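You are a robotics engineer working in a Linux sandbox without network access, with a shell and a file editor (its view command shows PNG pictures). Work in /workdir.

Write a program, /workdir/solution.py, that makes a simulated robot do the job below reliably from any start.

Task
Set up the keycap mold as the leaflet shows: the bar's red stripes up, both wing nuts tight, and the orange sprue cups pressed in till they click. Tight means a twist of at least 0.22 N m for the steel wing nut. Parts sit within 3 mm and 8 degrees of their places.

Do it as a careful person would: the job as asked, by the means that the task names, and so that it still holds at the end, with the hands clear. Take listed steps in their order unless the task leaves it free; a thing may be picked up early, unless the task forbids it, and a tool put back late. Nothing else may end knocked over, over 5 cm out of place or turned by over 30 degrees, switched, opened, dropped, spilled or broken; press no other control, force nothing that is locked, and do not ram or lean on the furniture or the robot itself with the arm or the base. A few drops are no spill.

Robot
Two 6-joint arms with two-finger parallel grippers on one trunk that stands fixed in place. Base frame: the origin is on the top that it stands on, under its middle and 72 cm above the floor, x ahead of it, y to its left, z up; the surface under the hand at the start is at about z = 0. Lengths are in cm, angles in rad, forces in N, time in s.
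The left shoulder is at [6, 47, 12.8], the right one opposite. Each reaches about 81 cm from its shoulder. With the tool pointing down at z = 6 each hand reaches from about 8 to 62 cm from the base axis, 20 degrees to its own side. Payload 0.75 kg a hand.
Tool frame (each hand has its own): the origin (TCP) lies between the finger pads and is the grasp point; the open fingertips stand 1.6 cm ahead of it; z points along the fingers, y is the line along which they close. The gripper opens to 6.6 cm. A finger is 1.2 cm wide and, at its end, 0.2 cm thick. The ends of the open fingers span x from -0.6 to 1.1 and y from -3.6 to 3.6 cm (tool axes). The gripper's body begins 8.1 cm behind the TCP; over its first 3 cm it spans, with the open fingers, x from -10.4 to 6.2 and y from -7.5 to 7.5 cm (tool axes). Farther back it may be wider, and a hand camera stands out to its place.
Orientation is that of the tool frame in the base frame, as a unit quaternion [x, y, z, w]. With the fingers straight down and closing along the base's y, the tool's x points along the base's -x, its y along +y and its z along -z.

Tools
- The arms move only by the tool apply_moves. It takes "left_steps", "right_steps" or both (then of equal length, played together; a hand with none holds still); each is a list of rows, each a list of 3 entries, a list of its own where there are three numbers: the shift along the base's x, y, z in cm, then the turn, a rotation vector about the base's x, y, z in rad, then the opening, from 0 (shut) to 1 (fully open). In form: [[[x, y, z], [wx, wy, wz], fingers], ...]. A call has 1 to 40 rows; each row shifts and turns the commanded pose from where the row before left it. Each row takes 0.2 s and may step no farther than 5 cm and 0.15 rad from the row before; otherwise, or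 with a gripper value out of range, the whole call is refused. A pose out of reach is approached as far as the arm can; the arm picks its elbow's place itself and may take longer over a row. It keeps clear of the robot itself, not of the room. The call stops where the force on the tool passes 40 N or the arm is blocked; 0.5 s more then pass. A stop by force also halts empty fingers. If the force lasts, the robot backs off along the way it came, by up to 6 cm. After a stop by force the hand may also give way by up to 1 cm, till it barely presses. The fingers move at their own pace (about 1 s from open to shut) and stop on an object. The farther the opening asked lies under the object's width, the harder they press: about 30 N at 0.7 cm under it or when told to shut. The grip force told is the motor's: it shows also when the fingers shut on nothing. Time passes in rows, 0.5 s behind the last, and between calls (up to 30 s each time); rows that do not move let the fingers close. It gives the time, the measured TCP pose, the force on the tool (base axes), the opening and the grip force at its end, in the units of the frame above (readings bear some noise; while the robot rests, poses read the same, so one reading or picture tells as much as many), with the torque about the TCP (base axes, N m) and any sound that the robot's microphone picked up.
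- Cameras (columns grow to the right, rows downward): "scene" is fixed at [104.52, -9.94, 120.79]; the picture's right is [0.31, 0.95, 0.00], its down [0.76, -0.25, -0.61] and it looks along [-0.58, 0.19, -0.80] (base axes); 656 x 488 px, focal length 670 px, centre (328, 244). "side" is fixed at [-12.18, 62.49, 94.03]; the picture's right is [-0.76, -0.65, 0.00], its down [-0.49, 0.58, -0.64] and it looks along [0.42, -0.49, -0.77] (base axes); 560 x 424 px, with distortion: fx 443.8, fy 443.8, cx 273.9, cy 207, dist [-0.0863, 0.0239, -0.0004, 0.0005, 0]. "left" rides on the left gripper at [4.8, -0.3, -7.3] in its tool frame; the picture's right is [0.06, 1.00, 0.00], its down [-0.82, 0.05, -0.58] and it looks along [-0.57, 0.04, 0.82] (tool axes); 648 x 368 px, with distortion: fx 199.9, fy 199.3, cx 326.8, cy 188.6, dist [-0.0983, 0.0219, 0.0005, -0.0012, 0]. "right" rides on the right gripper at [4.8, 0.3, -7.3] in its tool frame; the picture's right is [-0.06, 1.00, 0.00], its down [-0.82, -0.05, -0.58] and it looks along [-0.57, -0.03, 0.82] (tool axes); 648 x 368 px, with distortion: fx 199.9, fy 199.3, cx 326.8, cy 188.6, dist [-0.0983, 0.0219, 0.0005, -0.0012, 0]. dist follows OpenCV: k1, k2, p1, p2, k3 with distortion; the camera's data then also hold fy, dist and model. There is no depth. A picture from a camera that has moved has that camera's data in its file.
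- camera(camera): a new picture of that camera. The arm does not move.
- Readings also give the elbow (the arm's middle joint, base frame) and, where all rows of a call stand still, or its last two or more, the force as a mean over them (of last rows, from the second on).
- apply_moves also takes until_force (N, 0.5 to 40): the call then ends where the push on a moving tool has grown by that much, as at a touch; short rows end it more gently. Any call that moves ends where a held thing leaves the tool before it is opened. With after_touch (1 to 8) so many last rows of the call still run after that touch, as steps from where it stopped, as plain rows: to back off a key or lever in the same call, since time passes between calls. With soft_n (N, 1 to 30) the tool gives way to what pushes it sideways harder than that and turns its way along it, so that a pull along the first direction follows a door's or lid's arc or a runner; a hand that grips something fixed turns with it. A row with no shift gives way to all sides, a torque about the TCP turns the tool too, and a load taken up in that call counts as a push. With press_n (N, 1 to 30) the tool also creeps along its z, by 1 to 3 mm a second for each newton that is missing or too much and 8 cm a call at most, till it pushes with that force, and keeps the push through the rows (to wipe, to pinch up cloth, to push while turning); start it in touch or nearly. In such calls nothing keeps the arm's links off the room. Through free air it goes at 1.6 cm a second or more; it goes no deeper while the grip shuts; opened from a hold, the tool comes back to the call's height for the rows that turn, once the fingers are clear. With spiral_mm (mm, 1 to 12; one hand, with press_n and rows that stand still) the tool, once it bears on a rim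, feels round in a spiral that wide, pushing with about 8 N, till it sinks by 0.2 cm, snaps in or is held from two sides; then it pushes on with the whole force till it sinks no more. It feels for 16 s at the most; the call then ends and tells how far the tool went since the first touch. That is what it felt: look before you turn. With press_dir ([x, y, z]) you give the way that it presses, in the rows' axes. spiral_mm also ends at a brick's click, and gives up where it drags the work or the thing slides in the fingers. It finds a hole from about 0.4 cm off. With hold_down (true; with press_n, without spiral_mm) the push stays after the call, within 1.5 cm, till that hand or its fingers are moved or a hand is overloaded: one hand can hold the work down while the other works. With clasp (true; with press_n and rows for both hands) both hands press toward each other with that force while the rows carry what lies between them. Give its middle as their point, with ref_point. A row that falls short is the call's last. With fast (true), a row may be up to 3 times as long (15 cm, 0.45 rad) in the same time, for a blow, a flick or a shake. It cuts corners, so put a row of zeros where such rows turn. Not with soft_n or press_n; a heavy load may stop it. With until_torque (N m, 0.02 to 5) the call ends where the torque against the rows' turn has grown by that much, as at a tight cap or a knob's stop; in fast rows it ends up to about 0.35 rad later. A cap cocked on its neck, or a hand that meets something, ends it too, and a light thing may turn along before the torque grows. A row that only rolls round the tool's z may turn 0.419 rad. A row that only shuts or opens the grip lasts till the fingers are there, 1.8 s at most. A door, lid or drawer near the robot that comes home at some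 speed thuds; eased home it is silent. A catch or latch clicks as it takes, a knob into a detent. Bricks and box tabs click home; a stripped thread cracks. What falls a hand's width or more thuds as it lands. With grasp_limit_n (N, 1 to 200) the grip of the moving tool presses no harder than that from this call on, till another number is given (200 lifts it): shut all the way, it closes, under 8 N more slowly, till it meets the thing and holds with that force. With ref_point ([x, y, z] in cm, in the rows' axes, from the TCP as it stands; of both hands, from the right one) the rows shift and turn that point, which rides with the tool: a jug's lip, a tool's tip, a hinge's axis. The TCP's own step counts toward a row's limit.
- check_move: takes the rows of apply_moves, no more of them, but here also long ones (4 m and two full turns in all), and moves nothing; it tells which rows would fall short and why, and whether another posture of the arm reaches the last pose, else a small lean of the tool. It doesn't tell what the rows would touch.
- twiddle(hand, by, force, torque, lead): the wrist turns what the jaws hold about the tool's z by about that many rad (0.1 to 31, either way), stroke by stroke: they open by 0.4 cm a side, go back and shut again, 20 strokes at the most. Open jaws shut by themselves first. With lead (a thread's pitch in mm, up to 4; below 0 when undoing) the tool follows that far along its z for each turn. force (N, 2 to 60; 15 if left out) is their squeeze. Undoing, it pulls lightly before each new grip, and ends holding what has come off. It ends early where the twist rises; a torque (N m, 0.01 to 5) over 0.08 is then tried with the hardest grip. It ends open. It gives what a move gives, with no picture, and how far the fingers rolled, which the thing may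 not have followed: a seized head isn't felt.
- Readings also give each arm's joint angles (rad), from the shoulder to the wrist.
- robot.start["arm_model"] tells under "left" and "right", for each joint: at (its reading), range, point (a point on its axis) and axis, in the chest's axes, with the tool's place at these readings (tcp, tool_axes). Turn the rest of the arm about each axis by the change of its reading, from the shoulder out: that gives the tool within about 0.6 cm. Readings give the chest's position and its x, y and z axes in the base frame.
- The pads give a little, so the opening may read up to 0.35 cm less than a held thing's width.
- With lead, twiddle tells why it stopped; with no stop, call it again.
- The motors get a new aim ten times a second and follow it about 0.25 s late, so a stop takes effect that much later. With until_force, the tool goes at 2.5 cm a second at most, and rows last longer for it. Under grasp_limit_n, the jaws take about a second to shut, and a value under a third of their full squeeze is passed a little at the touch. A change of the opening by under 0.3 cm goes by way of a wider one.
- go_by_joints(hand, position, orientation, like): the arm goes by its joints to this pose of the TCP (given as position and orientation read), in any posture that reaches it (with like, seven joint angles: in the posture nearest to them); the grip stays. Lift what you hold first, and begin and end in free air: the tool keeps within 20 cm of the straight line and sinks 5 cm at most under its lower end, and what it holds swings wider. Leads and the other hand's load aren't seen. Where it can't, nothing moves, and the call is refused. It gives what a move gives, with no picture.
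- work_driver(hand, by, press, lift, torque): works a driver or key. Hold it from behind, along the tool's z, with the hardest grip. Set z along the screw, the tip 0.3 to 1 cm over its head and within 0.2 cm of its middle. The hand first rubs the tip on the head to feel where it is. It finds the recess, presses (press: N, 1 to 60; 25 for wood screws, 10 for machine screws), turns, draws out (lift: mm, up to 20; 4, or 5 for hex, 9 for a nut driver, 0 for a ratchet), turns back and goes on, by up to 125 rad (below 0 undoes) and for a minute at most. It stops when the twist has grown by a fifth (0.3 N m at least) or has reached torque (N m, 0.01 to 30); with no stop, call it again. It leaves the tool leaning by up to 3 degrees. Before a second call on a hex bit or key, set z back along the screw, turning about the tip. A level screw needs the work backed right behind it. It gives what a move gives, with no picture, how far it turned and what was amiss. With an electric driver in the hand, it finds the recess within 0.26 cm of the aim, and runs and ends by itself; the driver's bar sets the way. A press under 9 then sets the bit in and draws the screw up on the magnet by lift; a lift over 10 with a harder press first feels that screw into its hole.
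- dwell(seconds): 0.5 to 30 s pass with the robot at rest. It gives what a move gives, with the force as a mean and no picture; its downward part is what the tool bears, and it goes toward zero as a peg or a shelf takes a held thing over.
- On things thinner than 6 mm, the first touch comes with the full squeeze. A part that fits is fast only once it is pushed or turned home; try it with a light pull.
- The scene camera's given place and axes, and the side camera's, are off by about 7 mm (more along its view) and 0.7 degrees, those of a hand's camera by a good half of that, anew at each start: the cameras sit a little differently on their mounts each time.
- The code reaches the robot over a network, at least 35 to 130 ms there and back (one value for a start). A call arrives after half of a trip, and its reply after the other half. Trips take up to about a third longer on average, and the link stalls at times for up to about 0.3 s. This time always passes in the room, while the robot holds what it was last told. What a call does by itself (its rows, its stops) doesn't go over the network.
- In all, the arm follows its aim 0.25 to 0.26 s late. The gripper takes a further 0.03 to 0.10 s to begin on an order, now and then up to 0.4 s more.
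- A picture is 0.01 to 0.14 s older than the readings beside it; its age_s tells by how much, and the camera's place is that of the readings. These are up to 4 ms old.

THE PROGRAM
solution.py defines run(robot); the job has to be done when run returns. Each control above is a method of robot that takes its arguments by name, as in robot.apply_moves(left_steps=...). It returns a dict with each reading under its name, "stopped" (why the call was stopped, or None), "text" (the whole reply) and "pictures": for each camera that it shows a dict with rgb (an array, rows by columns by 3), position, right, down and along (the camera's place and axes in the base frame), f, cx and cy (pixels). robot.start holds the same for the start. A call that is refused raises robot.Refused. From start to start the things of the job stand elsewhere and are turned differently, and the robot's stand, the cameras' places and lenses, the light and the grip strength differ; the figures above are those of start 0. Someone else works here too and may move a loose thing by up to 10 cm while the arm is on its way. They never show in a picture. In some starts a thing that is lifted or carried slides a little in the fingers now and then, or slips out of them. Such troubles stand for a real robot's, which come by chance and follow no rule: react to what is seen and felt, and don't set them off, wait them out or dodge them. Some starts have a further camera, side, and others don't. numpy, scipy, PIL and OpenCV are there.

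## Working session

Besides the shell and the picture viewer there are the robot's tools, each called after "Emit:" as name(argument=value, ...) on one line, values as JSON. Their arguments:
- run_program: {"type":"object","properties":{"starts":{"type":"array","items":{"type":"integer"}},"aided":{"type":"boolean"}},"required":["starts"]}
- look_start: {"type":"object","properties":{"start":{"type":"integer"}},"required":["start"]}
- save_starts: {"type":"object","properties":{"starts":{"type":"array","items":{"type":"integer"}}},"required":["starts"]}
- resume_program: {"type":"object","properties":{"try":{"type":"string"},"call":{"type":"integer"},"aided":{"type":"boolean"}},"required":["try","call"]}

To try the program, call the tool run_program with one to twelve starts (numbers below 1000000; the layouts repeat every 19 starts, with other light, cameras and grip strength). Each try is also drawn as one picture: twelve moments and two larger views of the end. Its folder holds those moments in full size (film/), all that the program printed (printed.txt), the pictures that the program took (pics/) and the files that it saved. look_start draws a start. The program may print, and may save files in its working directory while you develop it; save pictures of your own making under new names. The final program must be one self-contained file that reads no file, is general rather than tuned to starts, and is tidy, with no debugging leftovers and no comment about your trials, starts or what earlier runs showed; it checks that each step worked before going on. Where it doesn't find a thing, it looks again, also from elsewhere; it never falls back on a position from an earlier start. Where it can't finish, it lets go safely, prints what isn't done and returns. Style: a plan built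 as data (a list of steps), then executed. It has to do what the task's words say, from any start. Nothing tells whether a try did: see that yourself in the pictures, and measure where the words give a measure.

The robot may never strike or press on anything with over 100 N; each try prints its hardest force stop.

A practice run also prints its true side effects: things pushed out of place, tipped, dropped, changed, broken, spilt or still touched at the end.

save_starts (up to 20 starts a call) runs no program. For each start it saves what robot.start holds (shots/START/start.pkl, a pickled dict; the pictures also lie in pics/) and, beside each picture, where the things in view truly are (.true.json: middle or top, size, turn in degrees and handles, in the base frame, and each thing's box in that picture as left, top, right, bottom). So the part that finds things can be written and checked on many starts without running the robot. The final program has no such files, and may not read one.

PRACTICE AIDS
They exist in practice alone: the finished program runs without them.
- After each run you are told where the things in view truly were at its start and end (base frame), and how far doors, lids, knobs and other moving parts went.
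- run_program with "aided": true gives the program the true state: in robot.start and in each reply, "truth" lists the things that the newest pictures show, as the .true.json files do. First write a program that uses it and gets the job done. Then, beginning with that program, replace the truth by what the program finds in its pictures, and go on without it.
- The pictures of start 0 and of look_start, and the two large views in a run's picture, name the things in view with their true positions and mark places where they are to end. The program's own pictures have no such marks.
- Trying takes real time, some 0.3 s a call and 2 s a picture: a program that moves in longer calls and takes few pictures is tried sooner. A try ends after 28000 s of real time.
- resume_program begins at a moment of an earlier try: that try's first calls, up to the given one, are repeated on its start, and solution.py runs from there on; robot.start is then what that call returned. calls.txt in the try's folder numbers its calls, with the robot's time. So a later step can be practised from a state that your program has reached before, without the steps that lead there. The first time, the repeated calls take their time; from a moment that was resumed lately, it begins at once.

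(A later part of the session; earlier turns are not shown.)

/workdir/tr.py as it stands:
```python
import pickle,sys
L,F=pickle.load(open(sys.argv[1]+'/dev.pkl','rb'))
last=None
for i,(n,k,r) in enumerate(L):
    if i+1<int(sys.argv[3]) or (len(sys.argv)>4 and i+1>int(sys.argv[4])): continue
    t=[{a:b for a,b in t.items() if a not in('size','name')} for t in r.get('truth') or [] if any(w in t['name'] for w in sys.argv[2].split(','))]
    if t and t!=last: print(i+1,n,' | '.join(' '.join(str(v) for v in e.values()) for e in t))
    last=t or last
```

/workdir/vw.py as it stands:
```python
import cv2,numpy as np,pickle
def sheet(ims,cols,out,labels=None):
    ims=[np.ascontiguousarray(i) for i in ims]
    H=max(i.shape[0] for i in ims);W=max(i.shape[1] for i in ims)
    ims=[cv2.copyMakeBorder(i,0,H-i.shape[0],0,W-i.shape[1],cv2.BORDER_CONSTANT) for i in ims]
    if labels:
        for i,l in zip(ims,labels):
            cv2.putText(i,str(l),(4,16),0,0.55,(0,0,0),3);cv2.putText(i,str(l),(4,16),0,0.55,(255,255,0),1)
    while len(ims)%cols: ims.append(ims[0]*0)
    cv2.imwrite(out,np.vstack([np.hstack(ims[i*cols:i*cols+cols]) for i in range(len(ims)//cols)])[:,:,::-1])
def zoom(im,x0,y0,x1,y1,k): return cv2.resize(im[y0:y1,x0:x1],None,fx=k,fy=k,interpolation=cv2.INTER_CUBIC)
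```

```bash
cd /workdir; cut -c1-190 runs/007_start0/printed.txt | grep -v '^ *$' | head -150
```

```text
 1 t 224.0 F [-1.5, 0.4, 3.9] M [0.0, -0.01, 0.01] w 3.48 z 10.31 J5 1.057 lead 0.000 [([27.2, 12.5, 8.7], -91.0, 1)] None
   [2 t224] look l clba:95 clba:100 winu1:77
    nut [ 0.11  -0.14   1.467] [ 0.002 -0.013] -0.00 tip [-0.053 -0.149  2.134]
roll 3 t 226.3 F [0.0, -0.2, 0.4] M [0.01, 0.01, 0.01] w 3.48 z 10.09 J5 0.091 lead -0.004 [([27.1, 12.7, 8.5], -147.0, 1)] None
   [4 t226] look l clba:100 winu1:75
    nut [ 0.051 -0.043  1.255] [-0.006 -0.041] -0.97 tip [-0.045  0.064  1.925]
roll 5 t 228.5 F [-0.9, -0.8, 1.0] M [-0.02, 0.03, 0.03] w 3.48 z 10.02 J5 -0.871 lead -0.013 [([27.2, 12.7, 8.4], 158.0, 2)] None
   [6 t228] look l clba:100 clba:99 winu1:80
    nut [ 0.004 -0.026  1.206] [-0.027 -0.042] -1.93 tip [0.046 0.095 1.88 ]
roll 7 t 230.8 F [0.4, -0.1, 0.0] M [0.02, -0.01, 0.04] w 3.48 z 10.0 J5 -1.845 lead -0.009 [([27.1, 12.7, 8.4], 103.0, 3)] None
   [8 t231] look l clba:100 clba:100 winu1:80
    nut [-0.086  0.012  1.134] [-0.038 -0.027] -2.91 tip [0.045 0.029 1.81 ]
roll 9 t 233.0 F [-0.1, 0.8, -0.9] M [0.02, 0.01, 0.01] w 3.48 z 10.0 J5 -2.822 lead -0.002 [([27.1, 12.7, 8.4], 47.0, 3)] None
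   [10 t233] look l clba:100 winu1:77
    nut [-0.047  0.109  1.157] [-0.033 -0.006] 2.40 tip [ 0.043 -0.002  1.824]
open 11 t 234.5 F [0.2, -0.9, -0.1] M [0.0, -0.02, 0.01] w 4.59 z 10.0 J5 -2.824 lead 0.002 [([27.2, 12.7, 7.6], 48.0, 0)] None
   [12 t234] look l clba:100 winu1:72/4
    nut [ 0.1   -0.011  0.682] [-0.03   0.004] 2.39 tip [ 0.045 -0.001  1.852]
roll 13 t 236.9 F [0.9, -0.5, 0.1] M [-0.05, 0.01, -0.02] w 4.59 z 10.02 J5 0.309 lead 0.011 [([27.2, 12.7, 7.6], 48.0, 0)] None
   [14 t237] look l clba:100 clba:100 winu1:75
    nut [ 0.059 -0.007  0.639] [-0.01  0.01] 2.41 tip [ 0.004 -0.027  1.855]
shut 16 t 239.5 F [0.9, -0.1, 0.2] M [0.09, -0.13, 0.05] w 3.48 z 9.19 J5 0.313 lead 0.001 [([27.2, 12.7, 7.6], 48.0, 0)] None
roll 17 t 244.7 F [0.1, 0.7, -0.3] M [-0.01, -0.1, 0.08] w 3.48 z 9.21 J5 -2.821 lead -0.006 [([27.2, 12.7, 7.6], -131.0, 0)] None
   [18 t245] look l clba:100 winu1:65
    nut [0.005 0.093 0.41 ] [-0.017 -0.032] -0.78 tip [0.049 0.036 1.054]
open 19 t 246.2 F [-0.9, 0.0, -0.5] M [0.01, -0.01, -0.04] w 4.59 z 9.22 J5 -2.824 lead 0.003 [([27.2, 12.7, 7.6], -132.0, 0)] None
   [20 t246] look l clba:98 winu1:64
    nut [0.01  0.086 0.415] [-0.005 -0.01 ] -0.76 tip [0.037 0.06  1.064]
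roll 21 t 248.6 F [1.3, -0.8, -0.5] M [0.04, -0.02, 0.01] w 4.59 z 9.24 J5 0.304 lead 0.016 [([27.2, 12.7, 7.6], -132.0, 0)] None
   [22 t249] look l clba:100 clba:96 winu1:72
    nut [0.02  0.004 0.526] [0.018 0.013] -0.73 tip [ 0.024 -0.006  1.055]
shut 24 t 250.6 F [-0.8, 1.1, 0.0] M [0.02, -0.08, -0.03] w 3.48 z 9.24 J5 0.308 lead 0.000 [([27.2, 12.7, 7.6], -132.0, 0)] None
roll 25 t 256.1 F [-0.7, -0.8, 0.3] M [-0.11, -0.03, 0.09] w 3.48 z 9.26 J5 -2.825 lead -0.008 [([27.2, 12.7, 7.6], 49.0, 0)] None
   [26 t256] look l clba:100 winu1:68
    nut [0.038 0.094 0.375] [-0.032 -0.033] 2.36 tip [0.061 0.017 1.087]
open 27 t 257.7 F [0.0, -0.7, -0.2] M [0.03, -0.06, -0.01] w 4.59 z 9.27 J5 -2.829 lead 0.004 [([27.2, 12.7, 7.5], 49.0, 0)] None
   [28 t258] look l clba:98 winu1:75
    nut [0.024 0.076 0.393] [-0.013 -0.021] 2.38 tip [0.062 0.048 1.099]
roll 29 t 260.2 F [-1.1, 0.6, -0.5] M [0.0, 0.02, 0.01] w 4.59 z 9.27 J5 0.304 lead 0.012 [([27.2, 12.7, 7.5], 49.0, 0)] None
   [30 t260] look l clba:100 clba:90 winu1:72
    nut [0.025 0.007 0.478] [0.017 0.007] 2.41 tip [-0.047  0.162  1.103]
shut 32 t 262.6 F [-0.9, 0.6, -0.9] M [-0.02, -0.05, -0.06] w 3.48 z 9.29 J5 0.311 lead 0.000 [([27.2, 12.7, 7.6], 49.0, 0)] None
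roll 33 t 268.6 F [-0.2, 0.7, 0.1] M [-0.08, -0.02, 0.06] w 3.48 z 9.29 J5 -2.821 lead -0.010 [([27.2, 12.7, 7.5], -131.0, 0)] None
   [34 t269] look l clba:100 winu1:72
    nut [0.012 0.09  0.354] [-0.012 -0.037] -0.77 tip [0.047 0.024 1.144]
open 35 t 270.1 F [-0.7, -0.6, -0.5] M [-0.04, -0.03, 0.03] w 4.59 z 9.3 J5 -2.824 lead 0.003 [([27.2, 12.7, 7.5], -131.0, 0)] None
   [36 t270] look l clba:97 winu1:70
    nut [0.026 0.056 0.375] [-0.011 -0.006] -0.73 tip [0.033 0.055 1.151]
roll 37 t 272.5 F [0.5, -0.4, 0.1] M [0.04, -0.02, -0.04] w 4.59 z 9.32 J5 0.308 lead 0.012 [([27.2, 12.7, 7.5], -131.0, 0)] None
   [38 t272] look l clba:100 clba:96 winu1:66
    nut [ 0.025 -0.008  0.44 ] [0.011 0.019] -0.71 tip [0.067 0.092 1.158]
shut 40 t 275.2 F [0.9, -0.9, 0.3] M [0.02, -0.05, 0.03] w 3.48 z 9.33 J5 0.309 lead -0.000 [([27.2, 12.7, 7.5], -131.0, 0)] None
roll 41 t 280.3 F [0.3, 1.5, 0.1] M [-0.02, -0.04, 0.06] w 3.48 z 9.32 J5 -2.823 lead -0.010 [([27.2, 12.7, 7.5], 50.0, 0)] None
   [42 t280] look l clba:100 winu1:64
    nut [0.03  0.066 0.338] [-0.015 -0.049] 2.37 tip [0.023 0.039 1.155]
open 43 t 281.9 F [0.5, 0.9, -0.9] M [-0.03, -0.04, -0.03] w 4.59 z 9.33 J5 -2.825 lead 0.001 [([27.2, 12.7, 7.4], 49.0, 0)] None
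   [44 t282] look l clba:98 winu1:72
    nut [0.004 0.087 0.276] [-0.014 -0.026] 2.38 tip [0.006 0.069 1.179]
roll 45 t 284.3 F [-0.2, 1.0, 0.1] M [0.0, -0.06, -0.05] w 4.59 z 9.34 J5 0.300 lead 0.018 [([27.2, 12.7, 7.4], 49.0, 0)] None
   [46 t284] look l clba:100 clba:96 winu1:69
    nut [0.028 0.009 0.375] [0.014 0.   ] 2.41 tip [-0.032  0.089  1.164]
shut 48 t 286.8 F [0.1, -0.9, 0.2] M [-0.04, -0.11, 0.02] w 3.48 z 9.09 J5 0.305 lead 0.001 [([27.2, 12.7, 7.5], 49.0, 0)] None
roll 49 t 291.9 F [0.9, -1.3, 0.1] M [0.08, -0.09, 0.05] w 3.48 z 9.13 J5 -2.822 lead -0.013 [([27.2, 12.7, 7.4], -130.0, 0)] None
   [50 t292] look l clba:100 winu1:63
    nut [0.027 0.066 0.274] [-0.022 -0.048] -0.77 tip [ 0.082 -0.01   0.962]
open 51 t 293.5 F [0.0, 0.3, -0.2] M [-0.05, -0.03, -0.04] w 4.59 z 9.13 J5 -2.823 lead 0.001 [([27.2, 12.7, 7.4], -130.0, 0)] None
   [52 t294] look l clba:98 winu1:72
    nut [0.035 0.064 0.285] [-0.016 -0.028] -0.75 tip [0.068 0.007 0.98 ]
roll 53 t 295.9 F [-1.7, 0.8, -0.8] M [-0.03, 0.04, -0.06] w 4.59 z 9.17 J5 0.310 lead 0.010 [([27.2, 12.7, 7.4], -130.0, 0)] None
   [54 t296] look l clba:100 clba:93 winu1:71
    nut [ 0.019 -0.001  0.35 ] [0.022 0.001] -0.71 tip [0.002 0.089 0.982]
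shut 56 t 297.9 F [1.0, -0.9, 0.1] M [0.02, -0.09, -0.03] w 3.48 z 9.16 J5 0.317 lead -0.000 [([27.2, 12.7, 7.4], -130.0, 0)] None
roll 57 t 303.1 F [1.2, -1.2, -0.3] M [0.01, -0.13, 0.05] w 3.48 z 9.18 J5 -2.817 lead -0.009 [([27.2, 12.7, 7.4], 50.0, 0)] None
   [58 t303] look l clba:100 winu1:62
    nut [0.074 0.066 0.194] [-0.056  0.   ] 2.41 tip [0.061 0.002 1.024]
open 59 t 304.7 F [-0.3, 1.0, -0.1] M [-0.01, -0.06, -0.05] w 4.59 z 9.19 J5 -2.822 lead 0.005 [([27.2, 12.7, 7.3], 50.0, 0)] None
   [60 t305] look l clba:98 winu1:68
    nut [0.085 0.012 0.259] [-0.05   0.007] 2.42 tip [0.035 0.027 1.033]
roll 61 t 307.1 F [0.2, 0.9, 0.2] M [0.01, 0.0, -0.01] w 4.59 z 9.22 J5 0.314 lead 0.011 [([27.2, 12.7, 7.3], 50.0, 0)] None
   [62 t307] look l clba:100 clba:93 winu1:65
    nut [ 0.046 -0.026  0.29 ] [-0.008  0.028] 2.46 tip [0.077 0.11  1.032]
shut 64 t 309.1 F [-0.4, 0.2, -0.2] M [-0.08, -0.1, 0.0] w 3.48 z 8.96 J5 0.318 lead 0.001 [([27.2, 12.7, 7.4], 50.0, 0)] None
roll 65 t 314.6 F [-0.2, 0.1, 0.0] M [0.02, -0.15, 0.06] w 3.48 z 8.99 J5 -2.815 lead -0.009 [([27.2, 12.7, 7.3], -129.0, 0)] None
   [66 t315] look l clba:100 winu1:69
    nut [-0.017  0.1    0.083] [-0.016 -0.027] -0.75 tip [0.033 0.022 0.828]
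open 67 t 316.2 F [-0.7, 0.1, -0.8] M [-0.04, -0.01, -0.02] w 4.59 z 9.01 J5 -2.818 lead 0.003 [([27.2, 12.7, 7.3], -130.0, 0)] None
   [68 t316] look l clba:98 winu1:76
    nut [0.026 0.051 0.167] [-0.005 -0.011] -0.74 tip [-0.007  0.094  0.844]
roll 69 t 318.6 F [0.9, -0.9, 0.6] M [0.03, 0.04, 0.01] w 4.59 z 9.03 J5 0.316 lead 0.011 [([27.2, 12.7, 7.3], -130.0, 0)] None
   [70 t319] look l clba:100 clba:96 winu1:68
    nut [ 0.01  -0.006  0.224] [0.024 0.014] -0.71 tip [-0.014  0.088  0.83 ]
shut 72 t 321.1 F [1.0, -0.9, 0.6] M [0.03, 0.02, -0.01] w 3.48 z 9.01 J5 0.320 lead 0.002 [([27.2, 12.7, 7.3], -130.0, 0)] None
roll 73 t 326.2 F [-0.3, -0.3, 0.2] M [0.07, -0.11, 0.06] w 3.48 z 9.05 J5 -2.811 lead -0.009 [([27.2, 12.7, 7.3], 51.0, 0)] None
   [74 t326] look l clba:100 winu1:65
    nut [0.067 0.024 0.222] [-0.013 -0.048] 2.40 tip [ 0.071 -0.005  0.909]
open 75 t 327.8 F [-0.6, 0.8, -0.1] M [-0.01, -0.03, -0.03] w 4.59 z 9.06 J5 -2.815 lead 0.004 [([27.2, 12.7, 7.3], 51.0, 0)] None
   [76 t328] look l clba:98 winu1:74
    nut [0.045 0.052 0.174] [-0.005 -0.035] 2.41 tip [0.043 0.028 0.918]
roll 77 t 330.2 F [1.5, -0.4, -1.0] M [0.01, 0.03, -0.04] w 4.59 z 9.11 J5 0.318 lead 0.013 [([27.2, 12.7, 7.3], 51.0, 0)] None
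   [78 t330] look l clba:100 clba:96 winu1:62
    nut [0.001 0.001 0.192] [0.034 0.001] 2.45 tip [ 0.075 -0.078  0.9  ]
shut 80 t 332.6 F [-0.4, 0.8, -0.2] M [0.0, -0.03, 0.05] w 3.48 z 9.09 J5 0.319 lead -0.002 [([27.2, 12.7, 7.3], 51.0, 0)] None
roll 81 t 337.8 F [-1.3, 1.3, 0.0] M [0.13, -0.12, 0.05] w 3.48 z 9.08 J5 -2.817 lead -0.008 [([27.2, 12.7, 7.2], -129.0, 0)] None
   [82 t338] look l clba:100 winu1:68
    nut [-0.016  0.11   0.348] [ 0.09  -0.136] -0.71 tip [-0.003  0.054  0.908]
open 83 t 339.4 F [-0.8, 0.5, -1.1] M [0.0, -0.02, 0.04] w 4.59 z 9.09 J5 -2.820 lead 0.003 [([27.2, 12.7, 7.2], -129.0, 0)] None
   [84 t339] look l clba:97 winu1:69
    nut [-0.028  0.122  0.282] [ 0.07  -0.118] -0.73 tip [-0.031  0.09   0.918]
roll 85 t 341.8 F [-0.6, -0.7, -0.3] M [0.04, 0.01, -0.01] w 4.59 z 9.11 J5 0.307 lead 0.017 [([27.2, 12.7, 7.2], -129.0, 0)] None
   [86 t342] look l clba:100 clba:96 winu1:45!
    nut [-0.029  0.122  0.281] [ 0.07  -0.118] -0.73 tip [-0.06   0.161  0.914]
shut 88 t 344.4 F [0.2, -0.2, -0.6] M [-0.01, -0.06, -0.03] w 3.48 z 9.15 J5 0.312 lead 0.000 [([27.2, 12.7, 7.2], -129.0, 0)] None
roll 89 t 349.5 F [1.0, -2.4, 0.2] M [-0.07, -0.16, 0.07] w 3.48 z 9.18 J5 -2.818 lead -0.012 [([27.1, 12.7, 7.2], 51.0, 0)] None
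   [90 t350] look l clba:98 winu1:66
    nut [-0.046  0.034 -0.003] [0.016 0.004] 2.44 tip [ 0.133 -0.083  1.015]
open 91 t 351.1 F [-0.6, 0.7, 0.3] M [0.02, -0.01, -0.05] w 4.59 z 9.18 J5 -2.824 lead 0.006 [([27.1, 12.7, 7.2], 51.0, 0)] None
   [92 t351] look l clba:98 winu1:73
    nut [-0.029  0.034  0.01 ] [0.024 0.004] 2.44 tip [ 0.134 -0.051  1.023]
roll 93 t 353.6 F [-0.3, 0.6, -0.5] M [0.03, 0.05, -0.02] w 4.59 z 9.24 J5 0.310 lead 0.014 [([27.1, 12.7, 7.2], 51.0, 0)] None
   [94 t354] look l clba:100 clba:96 winu1:68
    nut [0.009 0.001 0.08 ] [0.024 0.007] 2.44 tip [0.136 0.015 1.033]
shut 96 t 356.2 F [-0.4, -0.8, -0.3] M [0.02, -0.04, 0.03] w 3.48 z 8.99 J5 0.312 lead 0.000 [([27.1, 12.7, 7.2], 51.0, 0)] None
roll 97 t 361.4 F [-0.7, -0.8, 0.2] M [0.12, -0.16, 0.06] w 3.48 z 9.03 J5 -2.815 lead -0.014 [([27.1, 12.7, 7.1], -129.0, 0)] None
   [98 t361] look l clba:100 winu1:73
    nut [ 0.057  0.06  -0.055] [-0.027 -0.019] -0.75 tip [ 0.071 -0.023  0.862]
open 99 t 363.0 F [-0.6, 0.5, -0.7] M [0.02, 0.0, -0.02] w 4.59 z 9.03 J5 -2.822 lead 0.006 [([27.1, 12.7, 7.1], -129.0, 0)] None
   [100 t363] look l clba:97 winu1:71
    nut [ 0.037  0.045 -0.046] [-0.014 -0.006] -0.73 tip [ 0.081 -0.022  0.867]
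roll 101 t 365.4 F [-0.7, -0.1, 0.8] M [0.01, -0.01, -0.04] w 4.59 z 9.05 J5 0.316 lead 0.010 [([27.1, 12.7, 7.1], -129.0, 0)] None
   [102 t365] look l clba:100 clba:96 winu1:65
    nut [ 0.031 -0.008  0.006] [0.005 0.012] -0.71 tip [-0.021  0.136  0.867]
shut 104 t 367.4 F [0.5, -1.5, -0.1] M [0.11, -0.12, 0.01] w 3.48 z 8.71 J5 0.316 lead 0.000 [([27.1, 12.7, 7.1], -129.0, 0)] None
roll 105 t 372.6 F [-1.1, 0.6, 0.2] M [0.1, -0.09, 0.07] w 3.48 z 8.72 J5 -2.808 lead -0.017 [([27.1, 12.7, 7.1], 52.0, 0)] None
   [106 t373] look l clba:96 winu1:63
    nut [-0.018  0.094  0.202] [ 0.093 -0.128] 2.43 tip [0.027 0.015 0.536]
open 107 t 374.3 F [-0.2, -0.1, 0.1] M [0.07, 0.01, -0.07] w 4.59 z 8.72 J5 -2.810 lead 0.002 [([27.1, 12.7, 7.1], 52.0, 0)] None
   [108 t374] look l clba:95 winu1:76
    nut [-0.037  0.149  0.082] [ 0.071 -0.118] 2.42 tip [0.037 0.025 0.555]
roll 109 t 376.7 F [0.7, -0.8, 0.8] M [0.0, 0.04, 0.0] w 4.59 z 8.73 J5 0.325 lead 0.008 [([27.1, 12.7, 7.1], 52.0, 0)] None
   [110 t377] look l clba:100 clba:96 winu1:56!
    nut [-0.038  0.148  0.081] [ 0.071 -0.118] 2.42 tip [ 0.009 -0.001  0.529]
shut 112 t 378.7 F [-0.6, 0.1, 0.0] M [0.02, -0.08, 0.03] w 3.48 z 8.9 J5 0.326 lead 0.000 [([27.1, 12.7, 7.1], 52.0, 0)] None
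roll 113 t 383.9 F [0.0, -0.4, -0.4] M [0.08, -0.15, 0.06] w 3.48 z 8.94 J5 -2.802 lead -0.013 [([27.1, 12.7, 7.0], -128.0, 0)] None
   [114 t384] look l clba:97 winu1:68
    nut [-0.118  0.054 -0.188] [ 0.057 -0.02 ] -0.68 tip [ 0.031 -0.02   0.698]
open 115 t 385.4 F [0.4, 0.0, 0.2] M [0.01, -0.01, -0.04] w 4.59 z 8.94 J5 -2.808 lead 0.005 [([27.1, 12.7, 7.0], -128.0, 0)] None
   [116 t385] look l clba:97 winu1:86
    nut [-0.103  0.037 -0.154] [ 0.064 -0.015] -0.67 tip [ 0.052 -0.021  0.714]
roll 117 t 387.8 F [-0.9, 0.5, -0.7] M [-0.02, -0.03, -0.01] w 4.59 z 9.0 J5 0.331 lead 0.009 [([27.1, 12.7, 7.0], -128.0, 0)] None
   [118 t388] look l clba:100 clba:93 winu1:67
```

```bash
cd /workdir; cut -c1-190 runs/007_start0/printed.txt | grep -v '^ *$' | tail -n +151; python3 tr.py runs/007_start0 bar 1;  python3 tr.py runs/007_start0 nut 100 | cut -c1-70; python3 -c "
import cv2
from vw import *
ims=[zoom(cv2.imread('runs/007_start0/ov_%03d.jpg'%n)[:,:,::-1],480,200,820,480,1.5) for n in (10,12,14,82,86,122)]
sheet(ims,3,'v/a.png',None)
"
```

```text
    nut [-0.054  0.02  -0.09 ] [ 0.054 -0.022] -0.68 tip [ 0.059 -0.025  0.782]
shut 120 t 390.3 F [-0.7, -0.1, 0.0] M [0.02, -0.03, 0.01] w 3.48 z 8.66 J5 0.336 lead 0.000 [([27.1, 12.7, 7.0], -128.0, 0)] None
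roll 121 t 396.7 F [-1.1, -0.3, 0.6] M [0.06, -0.11, 0.07] w 3.48 z 8.71 J5 -2.790 lead -0.016 [([27.2, 12.7, 7.0], 53.0, 0)] None
   [122 t397] look l clba:93 winu1:63
    nut [-0.024  0.067 -0.085] [ 0.015 -0.078] 2.48 tip [-0.035  0.011  0.45 ]
1 apply_moves [27.2, 1.5, 5.7] -90.0 0 [5.3, 6.1]
89 apply_moves [27.2, 1.6, 5.7] -90.0 0 [5.3, 6.1]
113 apply_moves [27.1, 1.6, 5.8] -90.0 1 [5.2, 6.4]
120 apply_moves [27.1, 1.6, 5.8] -90.0 1 [5.2, 6.3]
121 apply_moves [27.1, 1.6, 5.9] -90.0 2 [5.1, 6.7]
100 camera [27.1, 12.7, 7.1] -129.0 0 [6.2, 8.1] | [38.2, 31.5, 1.9] -
104 apply_moves [27.1, 12.7, 7.1] -129.0 0 [6.1, 8.1] | [38.2, 31.5, 1
105 apply_moves [27.1, 12.7, 7.1] 52.0 0 [6.1, 8.0] | [38.2, 31.5, 1.9
113 apply_moves [27.1, 12.7, 7.0] -128.0 0 [6.0, 8.0] | [38.2, 31.5, 1
115 apply_moves [27.1, 12.7, 7.0] -128.0 0 [6.1, 8.0] | [38.2, 31.5, 1
121 apply_moves [27.2, 12.7, 7.0] 53.0 0 [6.0, 7.9] | [38.2, 31.5, 1.9
122 camera [27.2, 12.7, 7.0] 52.0 0 [6.0, 7.9] | [38.2, 31.5, 1.9] -90
```

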